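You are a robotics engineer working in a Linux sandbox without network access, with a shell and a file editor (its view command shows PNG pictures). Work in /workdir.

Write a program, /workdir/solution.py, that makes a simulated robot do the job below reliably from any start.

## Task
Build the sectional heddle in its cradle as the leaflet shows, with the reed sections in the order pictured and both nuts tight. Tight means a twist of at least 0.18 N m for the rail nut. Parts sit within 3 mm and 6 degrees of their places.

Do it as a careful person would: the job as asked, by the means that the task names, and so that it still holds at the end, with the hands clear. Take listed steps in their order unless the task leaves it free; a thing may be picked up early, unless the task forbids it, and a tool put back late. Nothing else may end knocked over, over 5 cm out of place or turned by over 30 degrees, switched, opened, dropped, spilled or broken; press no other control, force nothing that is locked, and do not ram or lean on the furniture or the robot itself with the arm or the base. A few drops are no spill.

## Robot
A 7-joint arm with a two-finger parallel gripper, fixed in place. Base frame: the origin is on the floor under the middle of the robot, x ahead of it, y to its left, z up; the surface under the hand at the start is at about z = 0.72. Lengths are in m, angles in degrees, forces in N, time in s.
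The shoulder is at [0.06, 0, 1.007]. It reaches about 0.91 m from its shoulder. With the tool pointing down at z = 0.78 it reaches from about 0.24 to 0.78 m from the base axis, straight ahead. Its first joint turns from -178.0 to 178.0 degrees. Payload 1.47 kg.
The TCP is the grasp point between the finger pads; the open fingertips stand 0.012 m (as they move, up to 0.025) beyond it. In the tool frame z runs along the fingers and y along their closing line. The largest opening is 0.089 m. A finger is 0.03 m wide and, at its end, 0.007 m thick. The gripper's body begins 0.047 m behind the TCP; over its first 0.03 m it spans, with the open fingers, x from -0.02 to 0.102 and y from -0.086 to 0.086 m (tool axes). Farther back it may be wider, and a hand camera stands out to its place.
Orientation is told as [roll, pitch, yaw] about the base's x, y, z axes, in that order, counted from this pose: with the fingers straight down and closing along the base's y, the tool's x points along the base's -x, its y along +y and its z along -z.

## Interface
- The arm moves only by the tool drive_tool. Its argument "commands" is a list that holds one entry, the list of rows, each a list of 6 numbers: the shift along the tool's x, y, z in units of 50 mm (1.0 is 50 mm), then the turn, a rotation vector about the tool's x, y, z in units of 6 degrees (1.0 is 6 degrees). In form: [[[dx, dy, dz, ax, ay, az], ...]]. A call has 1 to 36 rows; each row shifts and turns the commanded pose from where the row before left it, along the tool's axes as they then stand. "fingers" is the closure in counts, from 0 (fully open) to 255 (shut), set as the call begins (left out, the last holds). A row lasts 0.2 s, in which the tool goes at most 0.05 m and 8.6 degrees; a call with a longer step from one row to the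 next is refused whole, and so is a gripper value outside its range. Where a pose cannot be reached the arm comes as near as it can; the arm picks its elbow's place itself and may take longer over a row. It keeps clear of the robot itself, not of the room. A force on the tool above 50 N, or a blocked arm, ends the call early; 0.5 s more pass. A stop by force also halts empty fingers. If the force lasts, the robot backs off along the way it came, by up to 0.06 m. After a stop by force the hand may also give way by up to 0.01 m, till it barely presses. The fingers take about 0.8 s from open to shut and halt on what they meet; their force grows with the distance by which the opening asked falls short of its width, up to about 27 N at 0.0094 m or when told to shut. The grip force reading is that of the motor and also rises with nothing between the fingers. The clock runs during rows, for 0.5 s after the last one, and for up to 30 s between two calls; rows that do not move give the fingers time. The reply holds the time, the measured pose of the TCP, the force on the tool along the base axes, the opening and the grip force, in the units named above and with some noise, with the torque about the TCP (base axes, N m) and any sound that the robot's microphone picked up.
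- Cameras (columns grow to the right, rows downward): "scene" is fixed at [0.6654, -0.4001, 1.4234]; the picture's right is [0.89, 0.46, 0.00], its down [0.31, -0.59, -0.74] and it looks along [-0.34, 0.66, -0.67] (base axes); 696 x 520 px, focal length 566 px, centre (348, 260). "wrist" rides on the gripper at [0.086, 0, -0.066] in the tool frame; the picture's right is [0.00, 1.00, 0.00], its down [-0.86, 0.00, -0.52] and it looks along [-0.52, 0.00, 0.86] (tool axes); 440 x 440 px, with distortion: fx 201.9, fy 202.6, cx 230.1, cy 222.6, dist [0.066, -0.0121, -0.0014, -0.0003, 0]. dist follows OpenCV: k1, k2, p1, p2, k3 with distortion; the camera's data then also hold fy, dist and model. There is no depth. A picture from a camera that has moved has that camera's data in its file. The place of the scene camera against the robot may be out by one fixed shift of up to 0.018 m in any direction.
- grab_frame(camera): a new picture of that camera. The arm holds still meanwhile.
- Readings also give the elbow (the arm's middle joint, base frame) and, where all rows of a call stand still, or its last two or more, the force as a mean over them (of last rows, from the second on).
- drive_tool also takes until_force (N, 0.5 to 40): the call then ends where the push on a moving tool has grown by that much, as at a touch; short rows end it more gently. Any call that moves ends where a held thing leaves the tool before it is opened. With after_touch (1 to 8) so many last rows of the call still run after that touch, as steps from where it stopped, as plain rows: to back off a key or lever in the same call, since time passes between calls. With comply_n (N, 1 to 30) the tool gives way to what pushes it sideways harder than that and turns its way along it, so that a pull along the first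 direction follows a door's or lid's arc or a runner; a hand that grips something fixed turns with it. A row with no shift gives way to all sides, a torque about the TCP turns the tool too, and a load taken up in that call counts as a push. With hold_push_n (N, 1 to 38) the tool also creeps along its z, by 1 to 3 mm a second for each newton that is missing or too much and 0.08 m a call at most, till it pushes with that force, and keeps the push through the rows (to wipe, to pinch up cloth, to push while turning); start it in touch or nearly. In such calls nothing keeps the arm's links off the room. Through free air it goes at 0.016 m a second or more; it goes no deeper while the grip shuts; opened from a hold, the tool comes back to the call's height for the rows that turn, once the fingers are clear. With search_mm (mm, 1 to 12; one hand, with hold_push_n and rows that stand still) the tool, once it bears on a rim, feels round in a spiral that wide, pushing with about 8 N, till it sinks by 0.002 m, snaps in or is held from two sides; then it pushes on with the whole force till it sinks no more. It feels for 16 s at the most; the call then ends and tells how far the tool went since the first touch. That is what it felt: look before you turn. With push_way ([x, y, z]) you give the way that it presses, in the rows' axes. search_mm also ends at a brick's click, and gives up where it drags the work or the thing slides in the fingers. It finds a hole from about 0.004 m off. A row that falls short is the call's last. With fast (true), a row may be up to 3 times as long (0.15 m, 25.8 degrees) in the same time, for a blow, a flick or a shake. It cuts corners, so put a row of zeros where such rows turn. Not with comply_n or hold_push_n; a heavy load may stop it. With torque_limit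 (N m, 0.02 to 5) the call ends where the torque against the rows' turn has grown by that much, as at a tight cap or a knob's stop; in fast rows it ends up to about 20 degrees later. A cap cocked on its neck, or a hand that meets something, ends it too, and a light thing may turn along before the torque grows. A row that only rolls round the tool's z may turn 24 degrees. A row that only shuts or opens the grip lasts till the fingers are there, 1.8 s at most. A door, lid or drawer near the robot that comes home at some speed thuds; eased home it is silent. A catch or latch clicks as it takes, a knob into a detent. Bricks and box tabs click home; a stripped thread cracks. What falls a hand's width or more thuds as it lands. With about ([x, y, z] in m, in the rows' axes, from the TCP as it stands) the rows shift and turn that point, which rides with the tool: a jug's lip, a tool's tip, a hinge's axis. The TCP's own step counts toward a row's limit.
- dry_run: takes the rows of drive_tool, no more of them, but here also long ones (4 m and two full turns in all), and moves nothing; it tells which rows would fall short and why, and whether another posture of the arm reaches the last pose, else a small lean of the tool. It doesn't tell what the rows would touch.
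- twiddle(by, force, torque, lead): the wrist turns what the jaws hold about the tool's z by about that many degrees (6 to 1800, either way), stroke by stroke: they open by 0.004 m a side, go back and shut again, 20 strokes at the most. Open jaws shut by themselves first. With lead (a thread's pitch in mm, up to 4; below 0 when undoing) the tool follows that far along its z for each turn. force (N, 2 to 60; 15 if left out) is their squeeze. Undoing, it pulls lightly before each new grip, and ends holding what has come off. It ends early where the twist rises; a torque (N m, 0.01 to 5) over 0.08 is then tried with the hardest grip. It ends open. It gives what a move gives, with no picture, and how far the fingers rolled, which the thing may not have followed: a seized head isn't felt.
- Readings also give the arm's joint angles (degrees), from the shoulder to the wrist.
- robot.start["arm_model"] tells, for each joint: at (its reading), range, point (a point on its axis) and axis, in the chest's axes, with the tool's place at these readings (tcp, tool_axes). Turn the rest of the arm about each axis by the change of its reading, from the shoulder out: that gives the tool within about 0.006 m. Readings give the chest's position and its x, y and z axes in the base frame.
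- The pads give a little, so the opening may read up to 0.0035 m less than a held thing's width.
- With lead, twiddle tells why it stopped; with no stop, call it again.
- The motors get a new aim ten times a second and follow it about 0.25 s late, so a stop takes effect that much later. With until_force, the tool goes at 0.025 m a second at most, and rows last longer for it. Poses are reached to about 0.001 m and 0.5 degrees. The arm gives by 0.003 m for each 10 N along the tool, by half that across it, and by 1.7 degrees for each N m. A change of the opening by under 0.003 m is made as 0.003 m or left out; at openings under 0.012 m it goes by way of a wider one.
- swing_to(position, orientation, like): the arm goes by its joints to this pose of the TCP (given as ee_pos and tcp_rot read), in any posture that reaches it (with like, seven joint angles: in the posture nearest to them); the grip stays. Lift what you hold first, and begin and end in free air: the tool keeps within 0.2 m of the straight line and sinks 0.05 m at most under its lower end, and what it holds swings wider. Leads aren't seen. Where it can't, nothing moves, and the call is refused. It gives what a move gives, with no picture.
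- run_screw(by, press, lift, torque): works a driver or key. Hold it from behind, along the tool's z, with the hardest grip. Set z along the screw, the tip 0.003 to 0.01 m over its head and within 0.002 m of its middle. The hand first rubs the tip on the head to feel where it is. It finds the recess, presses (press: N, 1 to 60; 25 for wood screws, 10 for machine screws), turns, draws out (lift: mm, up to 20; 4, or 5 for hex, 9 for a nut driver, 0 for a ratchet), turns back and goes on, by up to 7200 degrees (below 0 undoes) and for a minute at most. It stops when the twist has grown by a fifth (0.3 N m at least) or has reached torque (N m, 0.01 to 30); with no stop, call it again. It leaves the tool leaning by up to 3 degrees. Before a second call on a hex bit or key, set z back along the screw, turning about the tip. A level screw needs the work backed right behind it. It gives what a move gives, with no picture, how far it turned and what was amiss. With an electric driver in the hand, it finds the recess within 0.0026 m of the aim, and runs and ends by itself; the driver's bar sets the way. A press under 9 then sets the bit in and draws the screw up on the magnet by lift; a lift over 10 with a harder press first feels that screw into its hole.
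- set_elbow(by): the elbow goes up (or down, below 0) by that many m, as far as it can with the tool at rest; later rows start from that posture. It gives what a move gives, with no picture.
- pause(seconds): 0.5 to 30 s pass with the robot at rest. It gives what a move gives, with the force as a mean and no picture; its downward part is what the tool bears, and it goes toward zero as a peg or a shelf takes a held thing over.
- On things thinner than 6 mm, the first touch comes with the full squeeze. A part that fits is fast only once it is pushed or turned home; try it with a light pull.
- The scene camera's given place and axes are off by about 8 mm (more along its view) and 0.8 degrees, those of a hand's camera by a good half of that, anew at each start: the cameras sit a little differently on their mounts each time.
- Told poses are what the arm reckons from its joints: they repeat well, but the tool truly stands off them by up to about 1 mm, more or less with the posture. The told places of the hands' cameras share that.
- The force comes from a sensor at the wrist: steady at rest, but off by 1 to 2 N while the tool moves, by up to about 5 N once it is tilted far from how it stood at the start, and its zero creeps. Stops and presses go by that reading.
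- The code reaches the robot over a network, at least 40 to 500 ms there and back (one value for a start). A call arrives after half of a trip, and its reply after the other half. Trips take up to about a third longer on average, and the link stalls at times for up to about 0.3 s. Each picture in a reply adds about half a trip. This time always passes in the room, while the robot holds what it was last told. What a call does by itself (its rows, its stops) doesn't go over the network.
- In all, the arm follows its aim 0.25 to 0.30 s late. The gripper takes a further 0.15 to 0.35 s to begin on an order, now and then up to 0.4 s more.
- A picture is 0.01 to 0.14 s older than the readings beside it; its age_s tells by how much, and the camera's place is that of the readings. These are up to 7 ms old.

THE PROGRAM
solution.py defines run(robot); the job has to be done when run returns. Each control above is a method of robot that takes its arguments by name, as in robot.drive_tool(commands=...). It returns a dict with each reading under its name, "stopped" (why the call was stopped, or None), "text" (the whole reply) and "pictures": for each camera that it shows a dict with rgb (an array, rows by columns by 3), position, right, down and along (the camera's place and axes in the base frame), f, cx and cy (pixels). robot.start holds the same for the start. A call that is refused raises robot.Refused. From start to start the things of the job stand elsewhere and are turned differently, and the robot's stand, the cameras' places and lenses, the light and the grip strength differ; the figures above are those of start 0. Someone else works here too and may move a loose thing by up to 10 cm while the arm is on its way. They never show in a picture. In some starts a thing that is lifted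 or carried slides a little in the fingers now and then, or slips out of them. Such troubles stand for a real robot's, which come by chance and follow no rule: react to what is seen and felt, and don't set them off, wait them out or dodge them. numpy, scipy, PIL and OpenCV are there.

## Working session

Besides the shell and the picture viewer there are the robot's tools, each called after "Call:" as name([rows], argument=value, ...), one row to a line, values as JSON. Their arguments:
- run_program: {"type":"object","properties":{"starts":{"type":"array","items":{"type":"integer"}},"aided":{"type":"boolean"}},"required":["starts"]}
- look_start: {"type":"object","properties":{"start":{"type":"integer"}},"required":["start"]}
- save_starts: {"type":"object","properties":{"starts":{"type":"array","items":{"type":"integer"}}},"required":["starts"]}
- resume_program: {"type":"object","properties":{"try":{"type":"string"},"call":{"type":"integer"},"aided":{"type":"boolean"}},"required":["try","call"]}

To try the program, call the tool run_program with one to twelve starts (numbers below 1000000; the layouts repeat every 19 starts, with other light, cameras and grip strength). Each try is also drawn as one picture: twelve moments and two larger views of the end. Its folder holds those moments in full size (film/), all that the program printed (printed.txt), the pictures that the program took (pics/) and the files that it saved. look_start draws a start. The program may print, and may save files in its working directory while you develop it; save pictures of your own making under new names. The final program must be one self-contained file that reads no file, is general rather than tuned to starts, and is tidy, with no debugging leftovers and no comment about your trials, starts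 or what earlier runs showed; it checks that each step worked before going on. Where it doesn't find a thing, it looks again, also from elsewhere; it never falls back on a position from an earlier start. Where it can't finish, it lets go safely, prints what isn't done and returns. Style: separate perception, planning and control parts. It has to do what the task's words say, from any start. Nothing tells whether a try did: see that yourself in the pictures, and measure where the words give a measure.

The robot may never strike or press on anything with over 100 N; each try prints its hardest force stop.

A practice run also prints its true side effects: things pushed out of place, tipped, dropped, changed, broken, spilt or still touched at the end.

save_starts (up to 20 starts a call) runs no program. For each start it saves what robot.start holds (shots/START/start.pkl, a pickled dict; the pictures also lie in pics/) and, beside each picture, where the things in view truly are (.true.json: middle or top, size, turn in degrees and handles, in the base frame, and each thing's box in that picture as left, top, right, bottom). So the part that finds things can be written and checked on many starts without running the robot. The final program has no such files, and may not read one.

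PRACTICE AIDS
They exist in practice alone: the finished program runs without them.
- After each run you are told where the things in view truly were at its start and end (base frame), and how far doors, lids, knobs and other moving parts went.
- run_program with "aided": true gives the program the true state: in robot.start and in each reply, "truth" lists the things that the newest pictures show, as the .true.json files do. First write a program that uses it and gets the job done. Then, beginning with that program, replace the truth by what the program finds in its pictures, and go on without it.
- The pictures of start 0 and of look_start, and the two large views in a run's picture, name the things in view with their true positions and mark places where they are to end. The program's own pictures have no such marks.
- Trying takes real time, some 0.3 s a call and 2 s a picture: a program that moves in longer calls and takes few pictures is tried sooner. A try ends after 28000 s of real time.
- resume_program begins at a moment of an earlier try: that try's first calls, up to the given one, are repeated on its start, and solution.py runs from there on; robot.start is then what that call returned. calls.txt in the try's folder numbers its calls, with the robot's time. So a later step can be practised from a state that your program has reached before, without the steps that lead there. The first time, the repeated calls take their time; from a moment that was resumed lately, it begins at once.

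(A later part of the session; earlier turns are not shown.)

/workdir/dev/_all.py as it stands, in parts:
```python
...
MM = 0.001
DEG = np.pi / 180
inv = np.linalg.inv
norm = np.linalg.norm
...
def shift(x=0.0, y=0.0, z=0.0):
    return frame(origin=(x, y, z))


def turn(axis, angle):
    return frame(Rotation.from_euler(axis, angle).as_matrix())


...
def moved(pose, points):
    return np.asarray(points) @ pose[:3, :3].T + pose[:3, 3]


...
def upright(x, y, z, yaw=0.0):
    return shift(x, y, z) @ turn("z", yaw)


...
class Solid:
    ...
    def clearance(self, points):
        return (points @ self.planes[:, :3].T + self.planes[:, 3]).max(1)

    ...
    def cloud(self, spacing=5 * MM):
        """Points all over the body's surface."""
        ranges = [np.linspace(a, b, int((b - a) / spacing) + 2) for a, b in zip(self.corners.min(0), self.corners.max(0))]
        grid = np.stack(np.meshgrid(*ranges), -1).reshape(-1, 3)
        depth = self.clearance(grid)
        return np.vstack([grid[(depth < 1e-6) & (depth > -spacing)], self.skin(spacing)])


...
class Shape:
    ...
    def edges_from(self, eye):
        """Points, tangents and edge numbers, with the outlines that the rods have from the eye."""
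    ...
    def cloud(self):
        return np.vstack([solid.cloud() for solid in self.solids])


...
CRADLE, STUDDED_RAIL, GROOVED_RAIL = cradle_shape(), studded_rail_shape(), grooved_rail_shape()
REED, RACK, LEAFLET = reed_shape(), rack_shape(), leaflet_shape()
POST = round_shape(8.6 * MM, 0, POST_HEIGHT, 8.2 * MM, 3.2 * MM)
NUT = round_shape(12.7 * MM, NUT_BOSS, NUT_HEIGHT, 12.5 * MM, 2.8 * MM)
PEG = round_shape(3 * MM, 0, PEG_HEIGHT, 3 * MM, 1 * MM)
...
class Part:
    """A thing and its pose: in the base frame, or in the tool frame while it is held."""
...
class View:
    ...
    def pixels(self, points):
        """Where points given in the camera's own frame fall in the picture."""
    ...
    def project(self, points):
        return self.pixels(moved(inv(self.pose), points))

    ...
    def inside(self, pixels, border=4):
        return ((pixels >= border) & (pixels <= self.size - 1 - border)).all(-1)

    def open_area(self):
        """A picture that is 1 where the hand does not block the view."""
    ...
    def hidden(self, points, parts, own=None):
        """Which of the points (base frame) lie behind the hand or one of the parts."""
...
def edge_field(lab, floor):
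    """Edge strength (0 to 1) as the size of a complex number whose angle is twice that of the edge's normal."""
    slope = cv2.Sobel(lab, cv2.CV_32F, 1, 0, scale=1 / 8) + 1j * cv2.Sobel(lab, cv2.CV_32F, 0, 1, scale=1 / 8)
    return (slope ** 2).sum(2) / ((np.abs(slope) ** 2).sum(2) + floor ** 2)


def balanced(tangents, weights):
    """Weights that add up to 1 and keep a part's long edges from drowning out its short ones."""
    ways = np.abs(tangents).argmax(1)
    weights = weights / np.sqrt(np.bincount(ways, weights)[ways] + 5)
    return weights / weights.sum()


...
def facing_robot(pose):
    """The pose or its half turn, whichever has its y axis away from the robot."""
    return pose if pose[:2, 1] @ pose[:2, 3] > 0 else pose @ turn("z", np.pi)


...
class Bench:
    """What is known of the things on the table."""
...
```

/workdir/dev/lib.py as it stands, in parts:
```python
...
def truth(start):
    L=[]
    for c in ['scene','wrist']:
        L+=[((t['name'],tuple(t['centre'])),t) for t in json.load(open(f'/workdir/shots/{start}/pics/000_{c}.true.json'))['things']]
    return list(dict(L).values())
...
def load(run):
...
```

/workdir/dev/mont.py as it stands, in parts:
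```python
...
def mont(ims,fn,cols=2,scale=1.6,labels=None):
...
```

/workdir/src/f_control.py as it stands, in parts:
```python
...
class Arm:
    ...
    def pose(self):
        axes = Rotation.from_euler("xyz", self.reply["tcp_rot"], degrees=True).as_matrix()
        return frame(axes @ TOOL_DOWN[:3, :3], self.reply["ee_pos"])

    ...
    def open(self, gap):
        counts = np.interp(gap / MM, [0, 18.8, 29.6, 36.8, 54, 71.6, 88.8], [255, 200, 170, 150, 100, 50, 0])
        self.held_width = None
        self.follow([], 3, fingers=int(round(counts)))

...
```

Call:
run_program(starts=[0,2,3,5,7,8], aided=true)

```text
start 0: the program ran to its end; ended at 168 s after 72 calls; force stops 0; side effects: none; picture: runs/014_start0/film.png
truly, at the start (base frame, m): studded rail middle [0.453, 0.405, 0.789], turned -41.0 degrees; blue reed section middle [0.24, 0.502, 0.775], turned -45.0 degrees; white reed section middle [0.668, 0.181, 0.775], turned -45.0 degrees; yellow reed section middle [0.134, 0.396, 0.775], turned -45.0 degrees; yellow reed section middle [0.562, 0.074, 0.775], turned -45.0 degrees; white reed section middle [0.293, 0.555, 0.775], turned -45.0 degrees; blue reed section middle [0.509, 0.021, 0.775], turned -45.0 degrees; end post middle [0.177, 0.587, 0.759], turned -45.0 degrees; end post middle [0.7, 0.064, 0.759], turned -45.0 degrees; grooved rail middle [0.32, 0.211, 0.731], turned 146.0 degrees; rail nut middle [0.105, 0.529, 0.726], turned -154.0 degrees; rail nut middle [0.681, 0.023, 0.726], turned -113.0 degrees; red reed section middle [0.187, 0.449, 0.775], turned -45.0 degrees; heddle cradle middle [0.417, 0.304, 0.73], turned -45.0 degrees
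truly, at the end (base frame, m): studded rail middle [0.448, 0.389, 0.789], turned -43.0 degrees; blue reed section middle [0.24, 0.502, 0.775], turned -45.0 degrees; white reed section middle [0.668, 0.181, 0.775], turned -45.0 degrees; yellow reed section middle [0.134, 0.396, 0.775], turned -45.0 degrees; yellow reed section middle [0.562, 0.074, 0.775], turned -45.0 degrees; white reed section middle [0.293, 0.555, 0.775], turned -45.0 degrees; blue reed section middle [0.509, 0.021, 0.775], turned -45.0 degrees; end post middle [0.177, 0.587, 0.759], turned -45.0 degrees; end post middle [0.7, 0.064, 0.759], turned -45.0 degrees; grooved rail middle [0.32, 0.211, 0.731], turned 146.0 degrees; rail nut middle [0.105, 0.529, 0.726], turned -154.0 degrees; rail nut middle [0.681, 0.023, 0.726], turned -113.0 degrees; red reed section middle [0.187, 0.449, 0.775], turned -45.0 degrees; heddle cradle middle [0.417, 0.304, 0.73], turned -45.0 degrees; sectional heddle leaflet middle [0.577, 0.483, 0.853], turned -44.0 degrees

cpu 18.65397303 calls 73

start 2: the program ran to its end; ended at 159 s after 69 calls; force stops 0; side effects: none; picture: runs/014_start2/film.png
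truly, at the start (base frame, m): studded rail middle [0.313, 0.535, 0.789], turned -42.0 degrees; blue reed section middle [0.099, 0.644, 0.775], turned -45.0 degrees; white reed section middle [0.527, 0.322, 0.775], turned -45.0 degrees; yellow reed section middle [-0.007, 0.537, 0.775], turned -45.0 degrees; yellow reed section middle [0.421, 0.216, 0.775], turned -45.0 degrees; white reed section middle [0.152, 0.697, 0.775], turned -45.0 degrees; blue reed section middle [0.368, 0.163, 0.775], turned -45.0 degrees; end post middle [0.035, 0.728, 0.759], turned -45.0 degrees; end post middle [0.559, 0.205, 0.759], turned -45.0 degrees; grooved rail middle [0.211, 0.322, 0.731], turned -46.0 degrees; rail nut middle [0.099, 0.778, 0.726], turned 93.0 degrees; rail nut middle [0.585, 0.159, 0.726], turned -112.0 degrees; red reed section middle [0.474, 0.269, 0.775], turned -45.0 degrees; heddle cradle middle [0.276, 0.446, 0.73], turned -45.0 degrees; sectional heddle leaflet middle [0.448, 0.618, 0.853], turned -45.0 degrees
truly, at the end (base frame, m): studded rail middle [0.342, 0.534, 0.753], turned -45.0 degrees; blue reed section middle [0.099, 0.644, 0.775], turned -45.0 degrees; yellow reed section middle [-0.007, 0.537, 0.775], turned -45.0 degrees; yellow reed section middle [0.421, 0.216, 0.775], turned -45.0 degrees; white reed section middle [0.152, 0.697, 0.775], turned -45.0 degrees; blue reed section middle [0.368, 0.163, 0.775], turned -45.0 degrees; end post middle [0.035, 0.728, 0.759], turned -45.0 degrees; end post middle [0.559, 0.205, 0.759], turned -45.0 degrees; grooved rail middle [0.211, 0.322, 0.731], turned -46.0 degrees; rail nut middle [0.099, 0.778, 0.726], turned 93.0 degrees; rail nut middle [0.585, 0.159, 0.726], turned -112.0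 degrees; red reed section middle [0.046, 0.59, 0.775], turned -45.0 degrees; heddle cradle middle [0.276, 0.446, 0.73], turned -45.0 degrees; sectional heddle leaflet middle [0.449, 0.619, 0.853], turned -45.0 degrees

cpu 18.607822472000002 calls 70

start 3: the program ran to its end; ended at 163 s after 69 calls; force stops 0; side effects: none; picture: runs/014_start3/film.png
truly, at the start (base frame, m): studded rail middle [0.539, 0.079, 0.789], turned -87.0 degrees; blue reed section middle [0.475, 0.385, 0.775], turned -90.0 degrees; white reed section middle [0.55, -0.145, 0.775], turned -90.0 degrees; yellow reed section middle [0.325, 0.385, 0.775], turned -90.0 degrees; yellow reed section middle [0.4, -0.145, 0.775], turned -90.0 degrees; white reed section middle [0.55, 0.385, 0.775], turned -90.0 degrees; blue reed section middle [0.325, -0.145, 0.775], turned -90.0 degrees; end post middle [0.49, 0.49, 0.759], turned -90.0 degrees; end post middle [0.49, -0.25, 0.759], turned -90.0 degrees; grooved rail middle [0.36, 0.074, 0.731], turned -96.0 degrees; rail nut middle [0.579, 0.464, 0.726], turned -127.0 degrees; rail nut middle [0.389, -0.227, 0.726], turned 135.0 degrees; red reed section middle [0.475, -0.145, 0.775], turned -90.0 degrees; heddle cradle middle [0.46, 0.12, 0.73], turned -90.0 degrees; sectional heddle leaflet middle [0.704, 0.12, 0.853], turned -90.0 degrees
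truly, at the end (base frame, m): studded rail middle [0.538, 0.079, 0.789], turned -87.0 degrees; blue reed section middle [0.475, 0.385, 0.775], turned -90.0 degrees; white reed section middle [0.55, -0.145, 0.775], turned -90.0 degrees; yellow reed section middle [0.325, 0.385, 0.775], turned -90.0 degrees; yellow reed section middle [0.4, -0.145, 0.775], turned -90.0 degrees; white reed section middle [0.55, 0.385, 0.775], turned -90.0 degrees; blue reed section middle [0.325, -0.145, 0.775], turned -90.0 degrees; end post middle [0.49, 0.49, 0.759], turned -90.0 degrees; end post middle [0.49, -0.25, 0.759], turned -90.0 degrees; grooved rail middle [0.36, 0.074, 0.731], turned -96.0 degrees; rail nut middle [0.579, 0.464, 0.726], turned -127.0 degrees; rail nut middle [0.389, -0.227, 0.726], turned 135.0 degrees; red reed section middle [0.4, 0.385, 0.775], turned -90.0 degrees; heddle cradle middle [0.46, 0.12, 0.73], turned -90.0 degrees; sectional heddle leaflet middle [0.704, 0.12, 0.853], turned -90.0 degrees

cpu 18.674620615000002 calls 70

start 5: the program ran to its end; ended at 147 s after 66 calls; force stops 0; side effects: none; picture: runs/014_start5/film.png
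truly, at the start (base frame, m): studded rail middle [0.421, 0.52, 0.789], turned -45.0 degrees; blue reed section middle [0.169, 0.644, 0.775], turned -45.0 degrees; white reed section middle [0.597, 0.322, 0.775], turned -45.0 degrees; yellow reed section middle [0.063, 0.537, 0.775], turned -45.0 degrees; yellow reed section middle [0.491, 0.216, 0.775], turned -45.0 degrees; white reed section middle [0.222, 0.697, 0.775], turned -45.0 degrees; blue reed section middle [0.438, 0.163, 0.775], turned -45.0 degrees; end post middle [0.106, 0.728, 0.759], turned -45.0 degrees; end post middle [0.629, 0.205, 0.759], turned -45.0 degrees; grooved rail middle [0.253, 0.385, 0.731], turned 126.0 degrees; rail nut middle [0.319, 0.562, 0.726], turned 128.0 degrees; rail nut middle [0.575, 0.126, 0.726], turned -6.0 degrees; heddle cradle middle [0.346, 0.446, 0.73], turned -45.0 degrees; red reed section middle [0.116, 0.59, 0.775], turned -45.0 degrees; red reed section middle [0.544, 0.269, 0.775], turned -45.0 degrees
truly, at the end (base frame, m): studded rail middle [0.383, 0.481, 0.797], turned -43.0 degrees; blue reed section middle [0.169, 0.644, 0.775], turned -45.0 degrees; white reed section middle [0.597, 0.322, 0.775], turned -45.0 degrees; yellow reed section middle [0.063, 0.537, 0.775], turned -45.0 degrees; yellow reed section middle [0.491, 0.216, 0.775], turned -45.0 degrees; white reed section middle [0.222, 0.697, 0.775], turned -45.0 degrees; blue reed section middle [0.438, 0.163, 0.775], turned -45.0 degrees; end post middle [0.106, 0.728, 0.759], turned -45.0 degrees; end post middle [0.629, 0.205, 0.759], turned -45.0 degrees; grooved rail middle [0.253, 0.385, 0.731], turned 126.0 degrees; rail nut middle [0.319, 0.56, 0.726], turned 129.0 degrees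; rail nut middle [0.575, 0.126, 0.726], turned -6.0 degrees; red reed section middle [0.116, 0.59, 0.775], turned -45.0 degrees; heddle cradle middle [0.346, 0.446, 0.73], turned -45.0 degrees; sectional heddle leaflet middle [0.519, 0.618, 0.853], turned -45.0 degrees

cpu 18.492143898000002 calls 67

start 7: the program ran to its end; ended at 175 s after 67 calls; force stops 0; side effects: none; picture: runs/014_start7/film.png
truly, at the start (base frame, m): studded rail middle [0.505, 0.338, 0.789], turned -49.0 degrees; blue reed section middle [0.24, 0.502, 0.775], turned -45.0 degrees; white reed section middle [0.668, 0.181, 0.775], turned -45.0 degrees; yellow reed section middle [0.134, 0.396, 0.775], turned -45.0 degrees; yellow reed section middle [0.562, 0.074, 0.775], turned -45.0 degrees; white reed section middle [0.293, 0.555, 0.775], turned -45.0 degrees; blue reed section middle [0.509, 0.021, 0.775], turned -45.0 degrees; end post middle [0.177, 0.587, 0.759], turned -45.0 degrees; end post middle [0.7, 0.064, 0.759], turned -45.0 degrees; grooved rail middle [0.301, 0.205, 0.731], turned -51.0 degrees; rail nut middle [0.362, 0.249, 0.726], turned -122.0 degrees; rail nut middle [0.723, -0.004, 0.726], turned 64.0 degrees; heddle cradle middle [0.417, 0.304, 0.73], turned -45.0 degrees; red reed section middle [0.615, 0.128, 0.775], turned -45.0 degrees; red reed section middle [0.187, 0.449, 0.775], turned -45.0 degrees; sectional heddle leaflet middle [0.589, 0.477, 0.853], turned -45.0 degrees
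truly, at the end (base frame, m): studded rail middle [0.512, 0.37, 0.756], turned -45.0 degrees; blue reed section middle [0.24, 0.502, 0.775], turned -45.0 degrees; white reed section middle [0.668, 0.181, 0.775], turned -45.0 degrees; yellow reed section middle [0.134, 0.396, 0.775], turned -45.0 degrees; yellow reed section middle [0.562, 0.074, 0.775], turned -45.0 degrees; white reed section middle [0.293, 0.555, 0.775], turned -45.0 degrees; blue reed section middle [0.509, 0.021, 0.775], turned -45.0 degrees; end post middle [0.177, 0.587, 0.759], turned -45.0 degrees; end post middle [0.7, 0.064, 0.759], turned -45.0 degrees; grooved rail middle [0.301, 0.205, 0.731], turned -51.0 degrees; rail nut middle [0.362, 0.249, 0.726], turned -122.0 degrees; rail nut middle [0.723, -0.004, 0.726], turned 64.0 degrees; red reed section middle [0.187, 0.449, 0.775], turned -45.0 degrees; heddle cradle middle [0.417, 0.304, 0.73], turned -45.0 degrees; sectional heddle leaflet middle [0.59, 0.477, 0.853], turned -45.0 degrees

cpu 18.507890725000003 calls 68

start 8: the program ran to its end; ended at 166 s after 75 calls; force stops 0; side effects: none; picture: runs/014_start8/film.png
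truly, at the start (base frame, m): studded rail middle [0.54, -0.086, 0.789], turned -87.0 degrees; blue reed section middle [0.475, 0.185, 0.775], turned -90.0 degrees; white reed section middle [0.55, -0.345, 0.775], turned -90.0 degrees; yellow reed section middle [0.325, 0.185, 0.775], turned -90.0 degrees; yellow reed section middle [0.4, -0.345, 0.775], turned -90.0 degrees; white reed section middle [0.55, 0.185, 0.775], turned -90.0 degrees; blue reed section middle [0.325, -0.345, 0.775], turned -90.0 degrees; end post middle [0.49, 0.29, 0.759], turned -90.0 degrees; end post middle [0.49, -0.45, 0.759], turned -90.0 degrees; grooved rail middle [0.31, -0.111, 0.731], turned -86.0 degrees; rail nut middle [0.34, 0.267, 0.726], turned -160.0 degrees; rail nut middle [0.486, -0.51, 0.726], turned -72.0 degrees; red reed section middle [0.4, 0.185, 0.775], turned -90.0 degrees; heddle cradle middle [0.46, -0.08, 0.73], turned -90.0 degrees
truly, at the end (base frame, m): studded rail middle [0.57, -0.081, 0.753], turned -90.0 degrees; blue reed section middle [0.475, 0.185, 0.775], turned -90.0 degrees; white reed section middle [0.55, -0.345, 0.775], turned -90.0 degrees; yellow reed section middle [0.325, 0.185, 0.775], turned -90.0 degrees; yellow reed section middle [0.4, -0.345, 0.775], turned -90.0 degrees; white reed section middle [0.55, 0.185, 0.775], turned -90.0 degrees; blue reed section middle [0.325, -0.345, 0.775], turned -90.0 degrees; end post middle [0.49, 0.29, 0.759], turned -90.0 degrees; end post middle [0.49, -0.45, 0.759], turned -90.0 degrees; grooved rail middle [0.31, -0.111, 0.731], turned -86.0 degrees; rail nut middle [0.34, 0.267, 0.726], turned -160.0 degrees; rail nut middle [0.486, -0.51, 0.726], turned -72.0 degrees; red reed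 section middle [0.4, 0.185, 0.775], turned -90.0 degrees; heddle cradle middle [0.46, -0.08, 0.73], turned -90.0 degrees; sectional heddle leaflet middle [0.705, -0.08, 0.853], turned -90.0 degrees

cpu 18.131881019 calls 76
```

```bash
cd /workdir; cat dev/mont.py; ls runs/014_start2/film runs/014_start2/pics | head -40; python3 - <<'E'
import cv2,glob,numpy as np
ims=[]
for s in [0,2,3,5,7,8]:
    f=sorted(glob.glob(f'runs/014_start{s}/film/*'))
    print(f[-3:])
E
python3 - <<'E'
import pickle,numpy as np
for s in [0,2,5,7,8]:
    L=pickle.load(open(f'/workdir/runs/014_start{s}/log.pkl','rb'))
    t=[t for n,k,r in L[-8:] for t in r.get('truth',[]) if 'studded' in t['name']]
    print(s,t[-1])
E
```

```text
import cv2,numpy as np
def mont(ims,fn,cols=2,scale=1.6,labels=None):
    out=[]
    for i,im in enumerate(ims):
        im=cv2.resize(np.ascontiguousarray(im[:,:,::-1]),None,fx=scale,fy=scale,interpolation=cv2.INTER_CUBIC) if scale!=1 else im[:,:,::-1].copy()
        if labels is not None: cv2.putText(im,str(labels[i]),(5,20),0,.6,(0,255,0),2)
        out.append(im)
    h=max(o.shape[0] for o in out);w=max(o.shape[1] for o in out)
    out=[np.pad(o,((0,h-o.shape[0]),(0,w-o.shape[1]),(0,0))) for o in out]
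    while len(out)%cols: out.append(out[0]*0)
    cv2.imwrite(fn,np.vstack([np.hstack(out[i:i+cols]) for i in range(0,len(out),cols)]))
runs/014_start2/film:
00_0s.png
01_12s.png
02_19s.png
03_36s.png
04_49s.png
05_78s.png
06_84s.png
07_98s.png
08_117s.png
09_133s.png
10_142s.png
11_159s.png

runs/014_start2/pics:
000_scene.json
000_scene.png
000_wrist.json
000_wrist.png
007_wrist.json
007_wrist.png
009_wrist.json
009_wrist.png
012_wrist.json
012_wrist.png
014_wrist.json
014_wrist.png
017_wrist.json
017_wrist.png
019_wrist.json
019_wrist.png
022_wrist.json
022_wrist.png
025_wrist.json
025_wrist.png
027_wrist.json
027_wrist.png
030_wrist.json
030_wrist.png
032_wrist.json
['runs/014_start0/film/09_140s.png', 'runs/014_start0/film/10_158s.png', 'runs/014_start0/film/11_168s.png']
['runs/014_start2/film/09_133s.png', 'runs/014_start2/film/10_142s.png', 'runs/014_start2/film/11_159s.png']
['runs/014_start3/film/09_128s.png', 'runs/014_start3/film/10_147s.png', 'runs/014_start3/film/11_163s.png']
['runs/014_start5/film/09_125s.png', 'runs/014_start5/film/10_134s.png', 'runs/014_start5/film/11_147s.png']
['runs/014_start7/film/09_141s.png', 'runs/014_start7/film/10_164s.png', 'runs/014_start7/film/11_175s.png']
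['runs/014_start8/film/09_139s.png', 'runs/014_start8/film/10_156s.png', 'runs/014_start8/film/11_166s.png']
0 {'name': 'studded rail', 'centre': [0.448, 0.389, 0.789], 'size': [0.34, 0.026, 0.139], 'yaw': -43.0, 'tilt': 0, 'foot_top_z': [0.72, 0.859]}
2 {'name': 'studded rail', 'centre': [0.342, 0.534, 0.753], 'size': [0.34, 0.026, 0.139], 'yaw': -45.0, 'tilt': 72, 'foot_top_z': [0.719, 0.788]}
5 {'name': 'studded rail', 'centre': [0.383, 0.481, 0.797], 'size': [0.34, 0.026, 0.139], 'yaw': -43.0, 'tilt': 3, 'foot_top_z': [0.72, 0.874]}
7 {'name': 'studded rail', 'centre': [0.512, 0.37, 0.756], 'size': [0.34, 0.026, 0.139], 'yaw': -45.0, 'tilt': 69, 'foot_top_z': [0.719, 0.794]}
8 {'name': 'studded rail', 'centre': [0.57, -0.081, 0.753], 'size': [0.34, 0.026, 0.139], 'yaw': -90.0, 'tilt': 72, 'foot_top_z': [0.719, 0.788]}
```

```bash
cd /workdir; python3 - <<'E'
import cv2,glob,numpy as np,sys
sys.path.insert(0,'dev')
from mont import mont
ims=[]
for s in [0,2,3,5,7,8]:
    f=sorted(glob.glob(f'runs/014_start{s}/pics/*wrist.png'))
    ims+= [cv2.imread(f[-9])[...,::-1],cv2.imread(f[-3])[...,::-1]]
mont(ims,'v/v.png',4,1)
E
```

```text
(no output)
```

View /workdir/v/v.png

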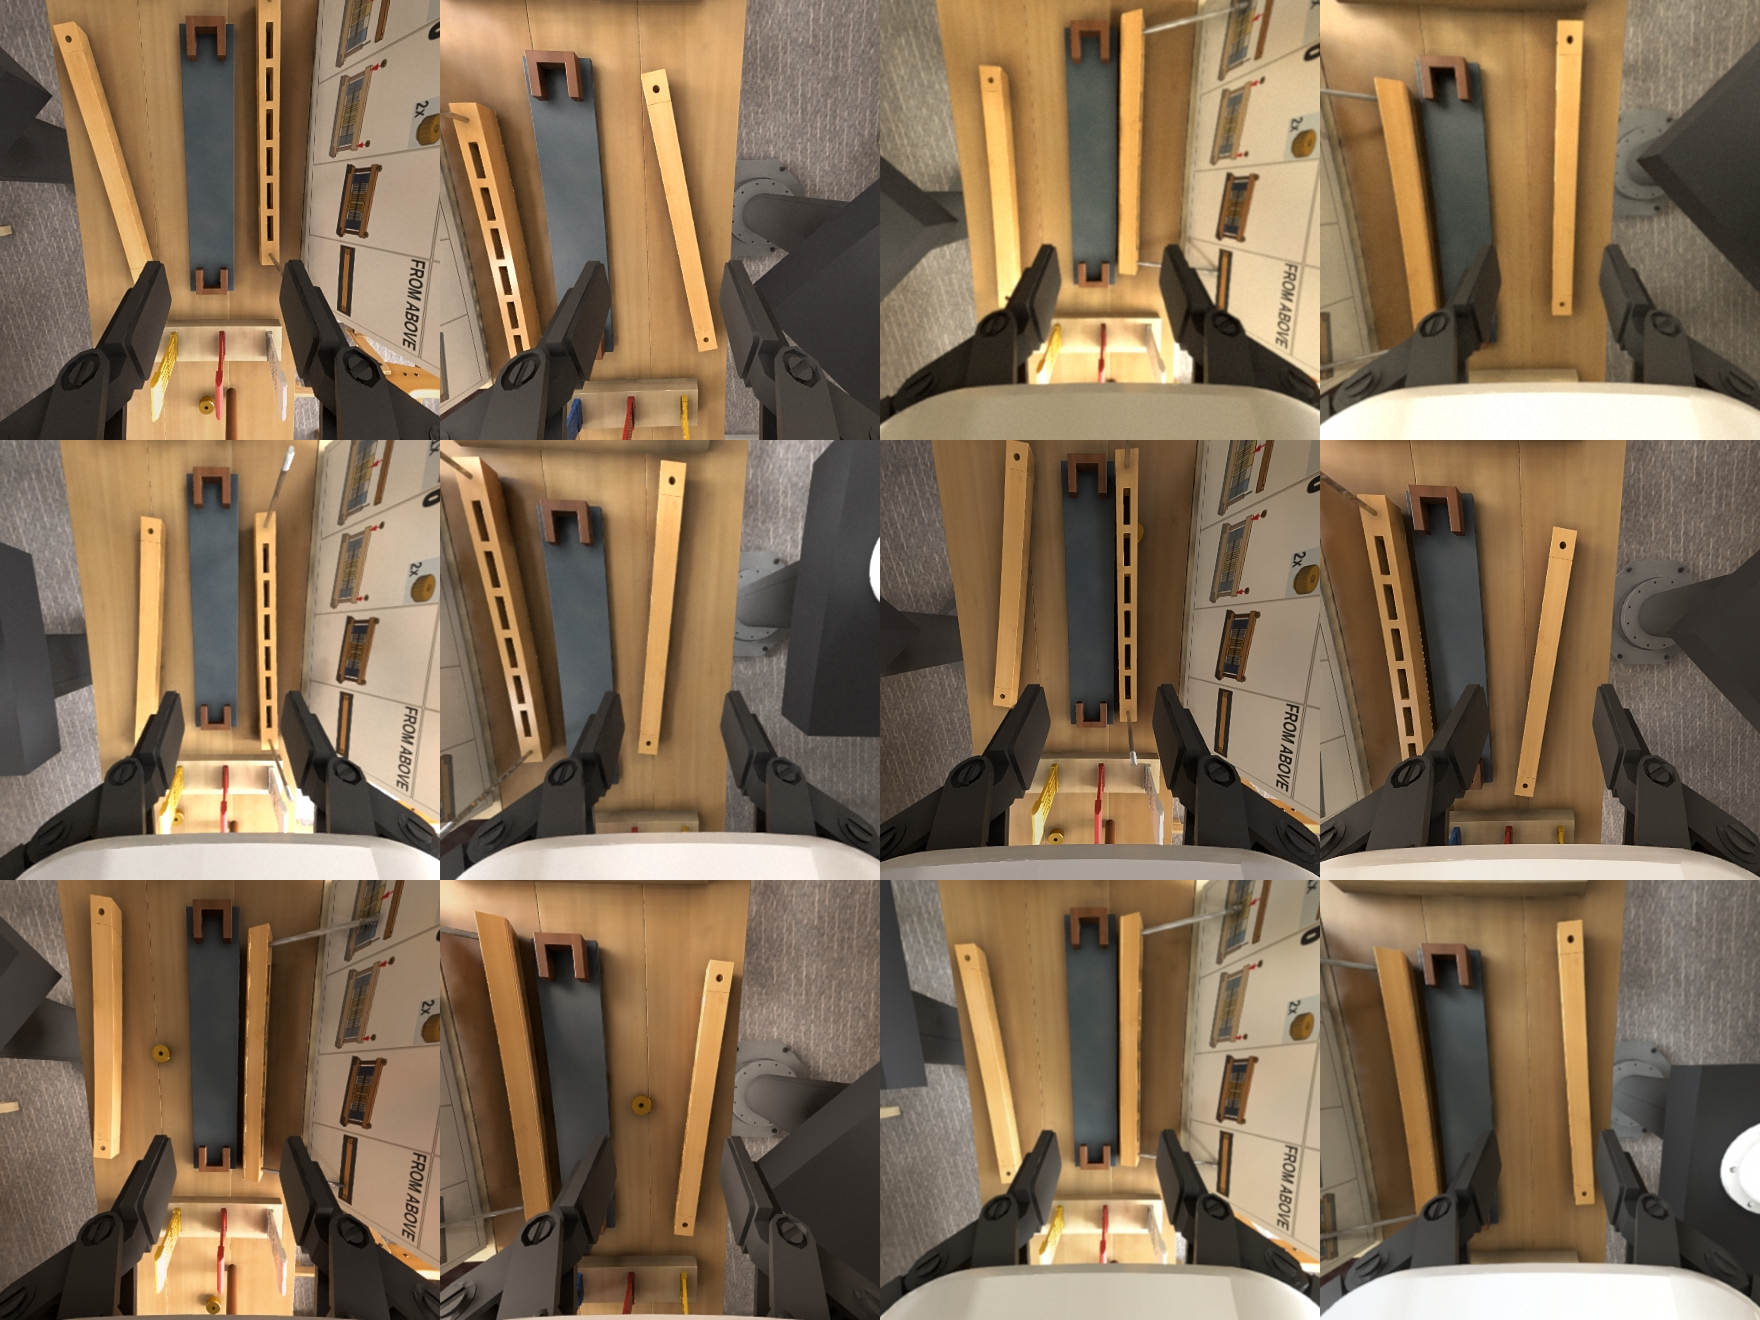

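```bash
cd /workdir; cat > dev/cases.py <<'E'
from lib import *
SH={'reed':REED,'post':POST,'nut':NUT,'cradle':CRADLE,'rack':RACK,'leaflet':LEAFLET,'peg':PEG,'studded rail':STUDDED_RAIL,'grooved rail':GROOVED_RAIL}
def shape_of(n): return SH.get(n) or SH[n.split()[-1]]
KEY={'post':'end post','nut':'rail nut'}
def cases(run):
    arm,L,V=load(run);C=pickle.load(open(f'/workdir/runs/{run}/cases.pkl','rb'));out=[]
    for c in C:
        arm.hand_camera.error=c['error'];b=Bench(c['origin'])
        for n,p,t in c['parts']:
            q=Part(n,shape_of(n),p);q.tint=t;b.parts.append(q)
        views=[V[i] for i in range(c['first'],c['last']) if i in V]
        T={}
        for i in range(c['first'],c['last']):
            for t in L[i][2].get('truth',[]) if isinstance(L[i][2],dict) else []:
                if KEY.get(c['name'],c['name']) in t['name']: T[tuple(np.round(t['centre'],2))]=t
        old=[o['truth'] for o in out if o['truth']]
        same=[moved(p.pose,p.shape.cloud.mean(0)) for p in b.parts if p.name==c['name']]+[np.array(o['centre']) for o in old]
        T=[t for t in T.values() if all(norm(np.array(t['centre'])-s)>.02 for s in same)]
        out.append(dict(run=run,name=c['name'],at=c['at'],bench=b,views=views,truth=T[0] if T else None))
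    return out
RUNS=[f'013_start{s}' for s in (0,3,5,8)]+[f'014_start{s}' for s in (0,2,5,7,8)]
def close_views(c,n=2,half=.085):
    p=np.array(c['truth']['centre']);ok=[]
    for v in c['views']:
        px=v.project(p[None])[0];d=norm(v.pose[:3,3]-p)
        if v.inside(px,50) and px[1]<330 and not v.hidden(p[None]+(0,0,.01),c['bench'].parts)[0]: ok.append((d,v,px))
    ok.sort(key=lambda x:x[0]);return ok[:n]
def crop(im,px,r,s=1,out=300):
    M=np.array([[1,0,-(px[0]-r)*s],[0,1,-(px[1]-r)*s]],float)*out/(2*r*s)
    return cv2.warpAffine(im,M,(out,out),flags=cv2.INTER_CUBIC)
if __name__=='__main__':
    ims=[];lab=[]
    for run in RUNS[:4]:
        for k,c in enumerate(cases(run)):
            t=c['truth'];o=inv(c['bench'].origin)
            if not t: print(run,k,c['name'],'no truth');continue
            print(run,k,c['name'],'at',moved(o,c['at'][:3,3])/MM,'->',moved(o,t['centre'])/MM,t['tilt'],t['foot_top_z'])
            if 'reed' in c['name']:
                cv=close_views(c)
                for d,v,px in (cv+cv)[:2]: ims.append(crop(v.rgb,px,.085*202/d));lab.append(f'{run[-1]}.{k}')
    mont(ims,'/workdir/v/v.png',6,1,lab)
E
cd dev; python3 cases.py; python3 - <<'E'
from lib import *
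for s in range(19):
    try: T=truth(s)
    except Exception as e: print(s,e);continue
    c=next((t for t in T if 'cradle' in t['name']),None)
    if not c: print(s,'nocradle');continue
    o=inv(facing_robot(upright(*c['centre'],c['yaw']*DEG)))
    print(s,np.round(c['centre'][:2],2),c['yaw'],[(t['name'][:4],*(moved(o,t['centre'])[:2]/MM).round().astype(int).tolist(),*([round((t['yaw']-c['yaw']+90)%180-90)] if 'nut' not in t['name'] else [])) for t in T if 'rail' in t['name']])
E
```

```text
013_start0 0 blue reed at [144.8  -26.47 165.79] -> [ 83.46 -72.39   3.89] 90 [0.72, 0.728]
013_start0 1 white reed at [87.77  7.69 53.35] -> [23.52 59.89  9.58] 92 [0.72, 0.738]
013_start0 2 white reed at [-248.16   81.96   37.  ] -> [-265.64   89.01   55.78] 0 [0.723, 0.827]
013_start0 3 post at [-280.04   17.38   91.86] -> [-295.5   -36.68   27.14] 87 [0.732, 0.762]
013_start0 4 nut at [-323.8   -47.06  118.19] -> [-355.63  -48.51    6.09] 0 [0.72, 0.732]
013_start3 0 blue reed at [160.4  -39.72 141.9 ] -> [ 82.17 -48.04   8.89] 91 [0.72, 0.739]
013_start3 1 white reed at [75.41  2.42 53.21] -> [ 86.19 -47.05  32.88] 98 [0.741, 0.765]
013_start3 2 blue reed at [-223.89   10.6   141.39] -> [-304.86   24.75   17.29] 106 [0.719, 0.756]
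013_start3 3 post at [-187.95    4.25  166.49] -> [-185.92  122.81    9.22] 90 [0.718, 0.74]
013_start3 4 grooved rail at [ 29.06 -76.65  89.59] -> [ 36.19 -94.07  10.91] 0 [0.72, 0.742]
013_start3 5 nut at [-157.78    1.9   163.51] -> [-222.89   76.79   13.24] 90 [0.717, 0.749]
013_start5 0 yellow reed at [ 99.94 -20.19 141.8 ] -> [ 21.65 -42.72   9.88] 90 [0.72, 0.741]
013_start5 1 yellow reed at [-58.18 -19.91  52.99] -> [-165.03  -45.38   12.8 ] 90 [0.72, 0.747]
013_start5 2 blue reed at [-123.88    0.53  165.96] -> [-171.27   79.8     8.06] 95 [0.72, 0.737]
013_start5 3 post at [-206.44    7.3   141.76] -> [-225.01   77.02    9.03] 90 [0.717, 0.741]
013_start5 4 grooved rail at [-16.44 -89.45  78.54] -> [ -23.67 -107.73   10.73] 0 [0.72, 0.742]
013_start5 5 nut at [-16.98 -39.74 134.41] -> [ 15.23 -97.17  12.77] 90 [0.715, 0.751]
013_start8 0 yellow reed at [121.46 -24.89 142.06] -> [136.23 -72.94  15.09] 77 [0.72, 0.75]
013_start8 1 yellow reed at [-96.22 -41.35  45.8 ] -> [-189.76  -53.98   30.4 ] 77 [0.717, 0.783]
013_start8 2 white reed at [-248.65   81.77   37.19] -> [-266.75   89.     55.52] 0 [0.723, 0.827]
013_start8 3 post at [-188.02    4.21  166.06] -> [-220.77  -10.98   22.44] 69 [0.718, 0.766]
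013_start8 4 nut at [-283.87  -81.13  123.16] -> [-312.78  -99.99    6.49] 0 [0.72, 0.732]
0 [0.42 0.3 ] -45.0 [('stud', -46, 97, 4), ('groo', -3, -134, 11), ('rail', -380, -62), ('rail', 385, -12)]
1 [0.38 0.48] -45.0 [('stud', -23, 89, 6), ('groo', 39, -121, -17), ('rail', -382, -81), ('rail', 416, -124)]
2 [0.28 0.45] -45.0 [('stud', -37, 89, 3), ('groo', 42, -134, -1), ('rail', -360, 110), ('rail', 421, 16)]
3 [0.46 0.12] -90.0 [('stud', 41, 79, 3), ('groo', 46, -100, -6), ('rail', -344, 119), ('rail', 347, -71)]
4 [0.38 0.34] -45.0 [('stud', 36, 80, 1), ('groo', -52, -149, -11), ('rail', -213, 56), ('rail', 328, -137)]
5 [0.35 0.45] -45.0 [('stud', 1, 105, 0), ('groo', -23, -109, -9), ('rail', -101, 63), ('rail', 388, -64)]
6 [0.46 0.12] -90.0 [('stud', -8, 69, 1), ('groo', -32, -84, 0), ('rail', -327, -64), ('rail', 347, -134)]
7 [0.42 0.3 ] -45.0 [('stud', 38, 86, -4), ('groo', -12, -152, -6), ('rail', 0, -78), ('rail', 434, -1)]
8 [ 0.46 -0.08] -90.0 [('stud', 6, 80, 3), ('groo', 31, -150, 4), ('rail', -347, -120), ('rail', 430, 26)]
9 nocradle
10 nocradle
11 [0.28 0.44] -45.0 [('stud', -30, 94, 2), ('groo', 39, -127, 2), ('rail', -190, -164), ('rail', 386, -58)]
12 [ 0.46 -0.03] -90.0 [('stud', -18, 82, -4), ('groo', 39, -87, -1), ('rail', -171, -154), ('rail', 356, -139)]
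13 nocradle
14 [0.38 0.34] -45.0 [('stud', -4, 100, 1), ('groo', -18, -107, 6), ('rail', -390, -31), ('rail', 341, -31)]
15 [0.42 0.44] -45.0 [('stud', 47, 70, 1), ('groo', 9, -87, 0), ('rail', -375, -66), ('rail', 431, -121)]
16 nocradle
17 [0.38 0.41] -45.0 [('stud', 42, 103, -2), ('groo', 3, -117, 6), ('rail', -369, -95), ('rail', 363, -24)]
18 [0.28 0.45] -45.0 [('stud', -25, 99, 0), ('groo', -25, -127, -10), ('rail', -215, -52), ('rail', 422, -117)]
```

View /workdir/v/v.png

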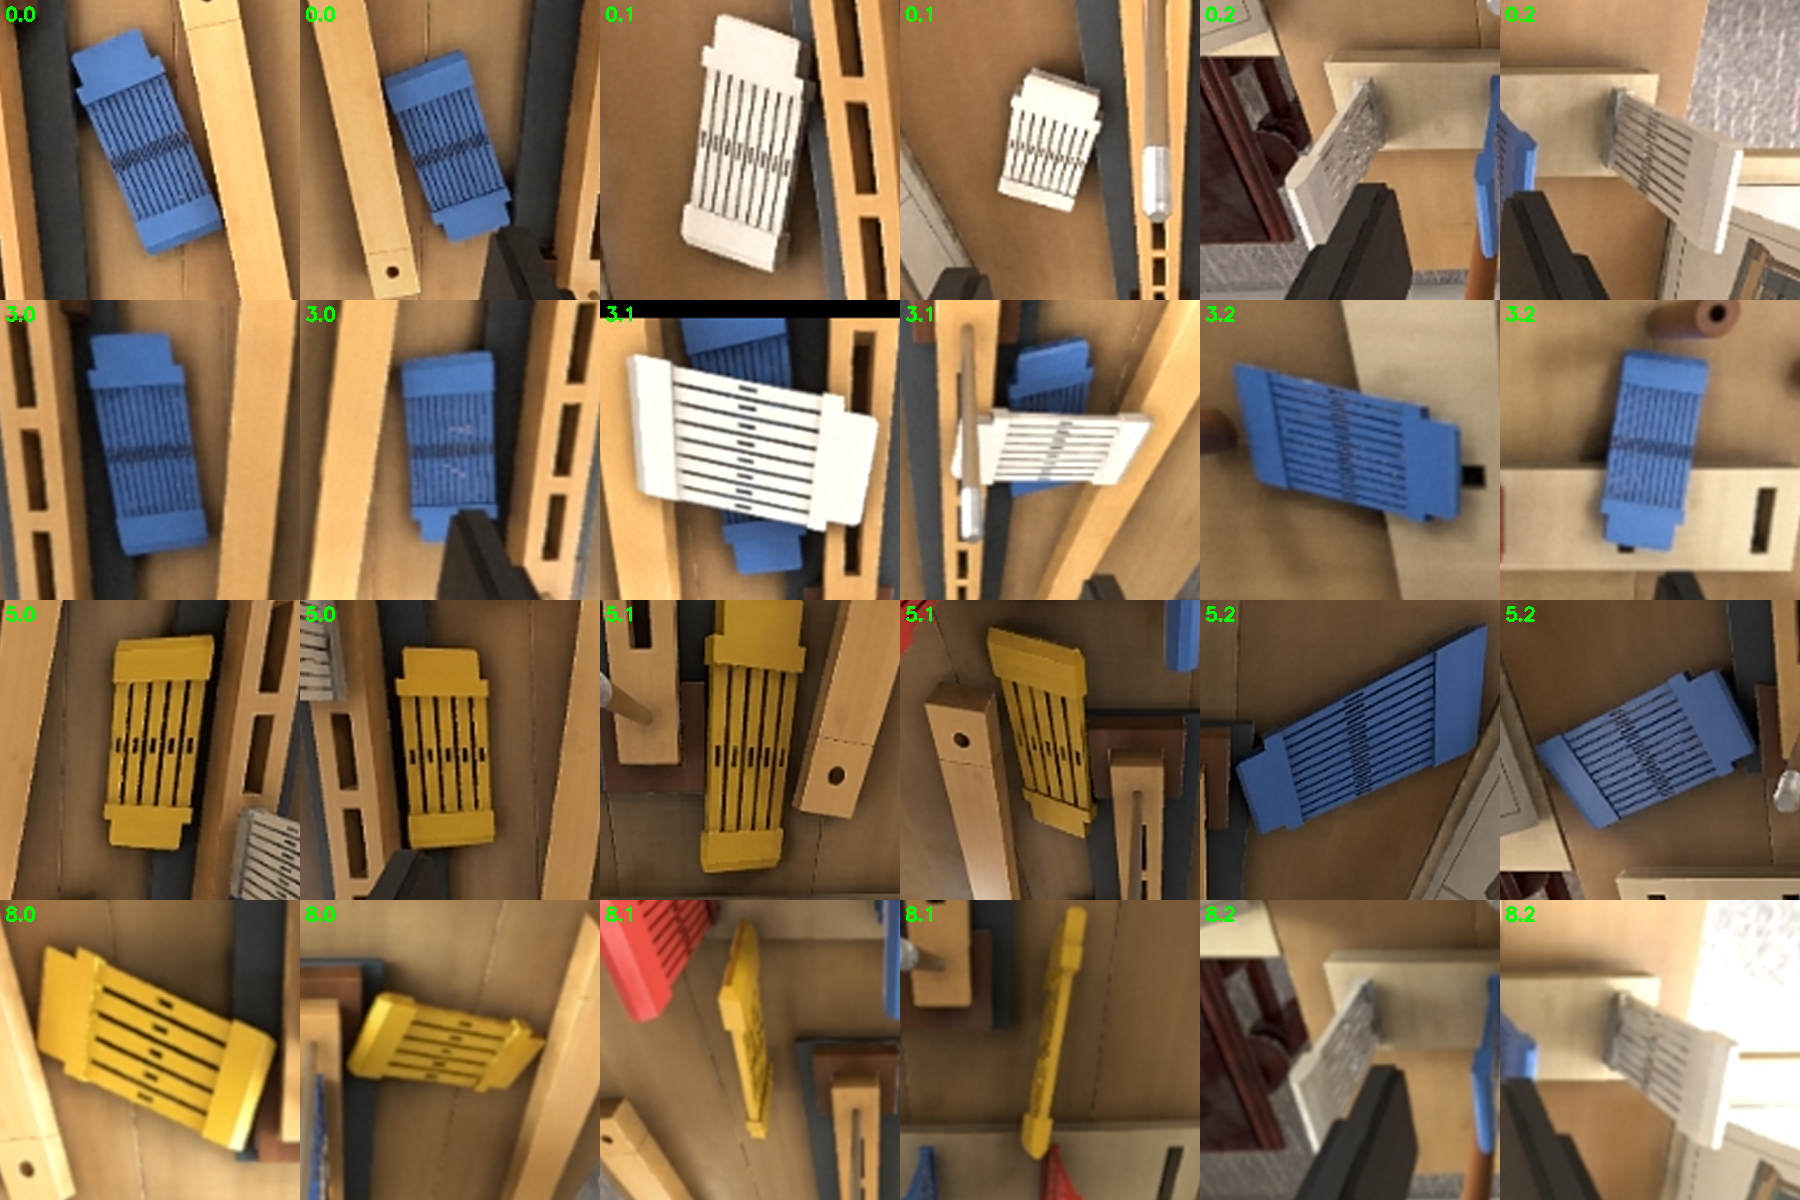

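```bash
cd /workdir; cat > dev/vol.py <<'E'
from cases import *
from scipy import ndimage
def dome(step):
    """Evenly spread directions that point level or upward."""
    return [(yaw, rise) for rise in np.arange(0, np.pi / 2, step)
            for yaw in np.linspace(0, 2 * np.pi, int(2 * np.pi * np.cos(rise) / step) + 1, False)]
class EdgeVolume:
    CELL = 3 * MM
    WAYS = np.array([(turn("z", yaw) @ turn("y", -rise))[:3, 0] for yaw, rise in dome(22 * DEG) if rise or yaw < np.pi])
    def __init__(self, views, origin, parts, sigma=1.0, floor=2.0):
        self.origin = origin @ shift(-0.52, -0.24, 0)
        cells = np.moveaxis(np.mgrid[:48, :150, :347], 0, -1)[..., ::-1].astype(np.float32) * self.CELL
        self.size = np.array(cells.shape[:3])
        cells = cells.reshape(-1, 3)
        tensor, weights = np.zeros((len(cells), 6), np.float32), np.full(len(cells), 0.7, np.float32)
        i, j = np.triu_indices(3)
        for view in views:
            to_camera = (inv(view.pose) @ self.origin).astype(np.float32)
            points = moved(to_camera, cells)
            near = np.flatnonzero((np.abs(points[:, :2]).max(1) < 1.1 * points[:, 2]) & (norm(points, axis=1) < 0.45))
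            points = points[near]
            u, v = np.clip(view.pixels(points).round().astype(int), 0, view.size - 1).T
            field = edge_field(cv2.GaussianBlur(view.lab, (0, 0), sigma), floor).astype(np.complex64)
            mask = view.open_area(); mask[:3]=mask[-3:]=mask[:,:3]=mask[:,-3:]=0
            weight = mask[v, u] * np.minimum(0.22 / norm(points, axis=1), 1) ** 2
            flat = points[:, :1] / points[:, 2:] + 1j * points[:, 1:2] / points[:, 2:]
            across = (to_camera[0, :3] + 1j * to_camera[1, :3] - flat * to_camera[2, :3]) / np.sqrt(1 + np.abs(flat) ** 2 / 2)
            tensor[near] -= ((weight * field[v, u].conj())[:, None] * across[:, i] * across[:, j]).real
            weights[near] += weight
        for part in parts:
            local = inv(self.origin) @ part.pose
            for solid in part.shape.solids:
                corners = moved(local, solid.corners)[:, ::-1] / self.CELL
                box = tuple(slice(max(0, int(a) - 1), int(b) + 3) for a, b in zip(corners.min(0), corners.max(0)))
                index = np.arange(len(cells)).reshape(self.size)[box].ravel()
                tensor[index[solid.clearance(moved(inv(local), cells[index])) < 2 * MM]] = 0
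        tensor *= np.where(i == j, 1, 2).astype(np.float32) / weights[:, None]
        self.levels = []
        for way in self.WAYS.astype(np.float32):
            level = np.clip((tensor @ (way[i] * way[j])) * 9, 0, 5).astype(np.uint8).reshape(self.size)
            self.levels.append(ndimage.maximum_filter(level, 2).ravel())

    def search(self, points, tangents, attitudes, count=30):
        strides, found = np.array([1, self.size[2], self.size[1] * self.size[2]]), []
        length = 11 * strides[2]
        for attitude in attitudes:
            spots = moved(attitude, points)
            corner = spots.min(0)
            cells = ((spots - corner) / self.CELL + 0.5).astype(int)
            cells[:, 2] = np.minimum(cells[:, 2], self.size[0] - 13)
            score = np.zeros(length, np.uint8)
            for start, way in zip(cells @ strides, np.abs(tangents @ attitude[:3, :3].T @ self.WAYS.T).argmax(1)):
                score += self.levels[way][start:start + length]
            best = score.argmax()
            place = (np.array(np.unravel_index(best, self.size))[::-1] - 0.5) * self.CELL - corner
            found.append((int(score[best]), self.origin @ shift(*place) @ attitude))
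        return sorted(found, key=lambda x: -x[0])
def template(shape, count=51):
    eyes=[(1,0,.05),(0,1,.05)]
    P,T=[shape.points],[shape.tangents]
    for eye in eyes:
        p,t,ids=shape.edges_from(np.array(eye));P.append(p[ids<0]);T.append(t[ids<0])
    P,T=np.vstack(P),np.vstack(T)
    w=balanced(T,np.ones(len(P)))
    k=np.searchsorted(np.cumsum(w),(np.arange(count)+.5)/count)
    return P[k],T[k]
def attitudes(shape):
    if shape in (STUDDED_RAIL,GROOVED_RAIL):
        return [turn('z',y*DEG)@turn('y',p*DEG)@turn('x',r*DEG) for y in np.arange(-30,30,1.5) for p in np.arange(-7.5,8,1.5) for r in np.arange(-105,106,7.5)]
    step={REED:6,POST:7,NUT:15}[shape]*DEG
    return [turn('z',y)@turn('y',np.pi/2-r)@turn('z',k*18*DEG) for y,r in dome(step) for k in range(1 if shape.is_round else 10)]
def middle(shape): return (shape.cloud.min(0)+shape.cloud.max(0))/2
if __name__=='__main__':
  for run in sys.argv[1:] or RUNS:
    for k,c in enumerate(cases(run)):
        t=c['truth'];sh=shape_of(c['name']);b=c['bench']
        if not t or t['tilt']==0: continue
        t0=time.time();vol=EdgeVolume(c['views'],b.origin,b.parts);t1=time.time()
        F=vol.search(*template(sh),attitudes(sh));t2=time.time()
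        d=np.array([norm(moved(p,middle(sh))-t['centre']) for s,p in F]);ok=np.flatnonzero(d<.008)
        print(run,k,c['name'],'t %.0f %.0f'%(t1-t0,t2-t1),'top',F[0][0],'d %.0f'%(d[0]/MM),'first ok',ok[:3],[F[i][0] for i in ok[:1]],'best far',next((F[i][0] for i in range(len(F)) if d[i]>.04),None),flush=True)
        pickle.dump(F[:600],open(f'/tmp/F_{run}_{k}.pkl','wb'))
E
cd dev; (timeout 560 python3 vol.py 013_start0 013_start3 014_start2 > /tmp/o1 2>&1 & timeout 560 python3 vol.py 013_start5 013_start8 014_start5 > /tmp/o2 2>&1; wait); cat /tmp/o1 /tmp/o2
```

```text
013_start0 0 blue reed t 8 5 top 176 d 3 first ok [0 1 2] [176] best far 112
013_start0 1 white reed t 11 5 top 179 d 146 first ok [ 5 12 16] [158] best far 179
013_start0 3 post t 8 0 top 126 d 1 first ok [0 1 2] [126] best far 124
013_start3 0 blue reed t 8 6 top 161 d 6 first ok [0 1 2] [161] best far 124
013_start3 1 white reed t 9 6 top 148 d 3 first ok [0 1 2] [148] best far 128
013_start3 2 blue reed t 7 6 top 153 d 3 first ok [ 0  6 16] [153] best far 147
013_start3 3 post t 7 0 top 147 d 9 first ok [1 2 5] [145] best far 140
013_start3 5 nut t 8 0 top 129 d 187 first ok [ 2 12 13] [122] best far 129
014_start2 0 studded rail t 11 9 top 161 d 4 first ok [0 1 2] [161] best far 110
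013_start5 0 yellow reed t 7 5 top 169 d 5 first ok [0 1 2] [169] best far 112
013_start5 1 yellow reed t 11 5 top 173 d 188 first ok [24 30 31] [125] best far 173
013_start5 2 blue reed t 8 6 top 166 d 2 first ok [0 1 2] [166] best far 155
013_start5 3 post t 8 0 top 149 d 127 first ok [] [] best far 149
013_start5 5 nut t 8 0 top 138 d 177 first ok [ 7 20 22] [125] best far 138
013_start8 0 yellow reed t 8 6 top 158 d 4 first ok [0 1 2] [158] best far 128
013_start8 1 yellow reed t 7 6 top 160 d 328 first ok [51 65 97] [117] best far 160
013_start8 3 post t 8 1 top 157 d 351 first ok [ 90 106 121] [106] best far 157
014_start5 0 studded rail t 12 10 top 174 d 3 first ok [0 1 2] [174] best far 122
```

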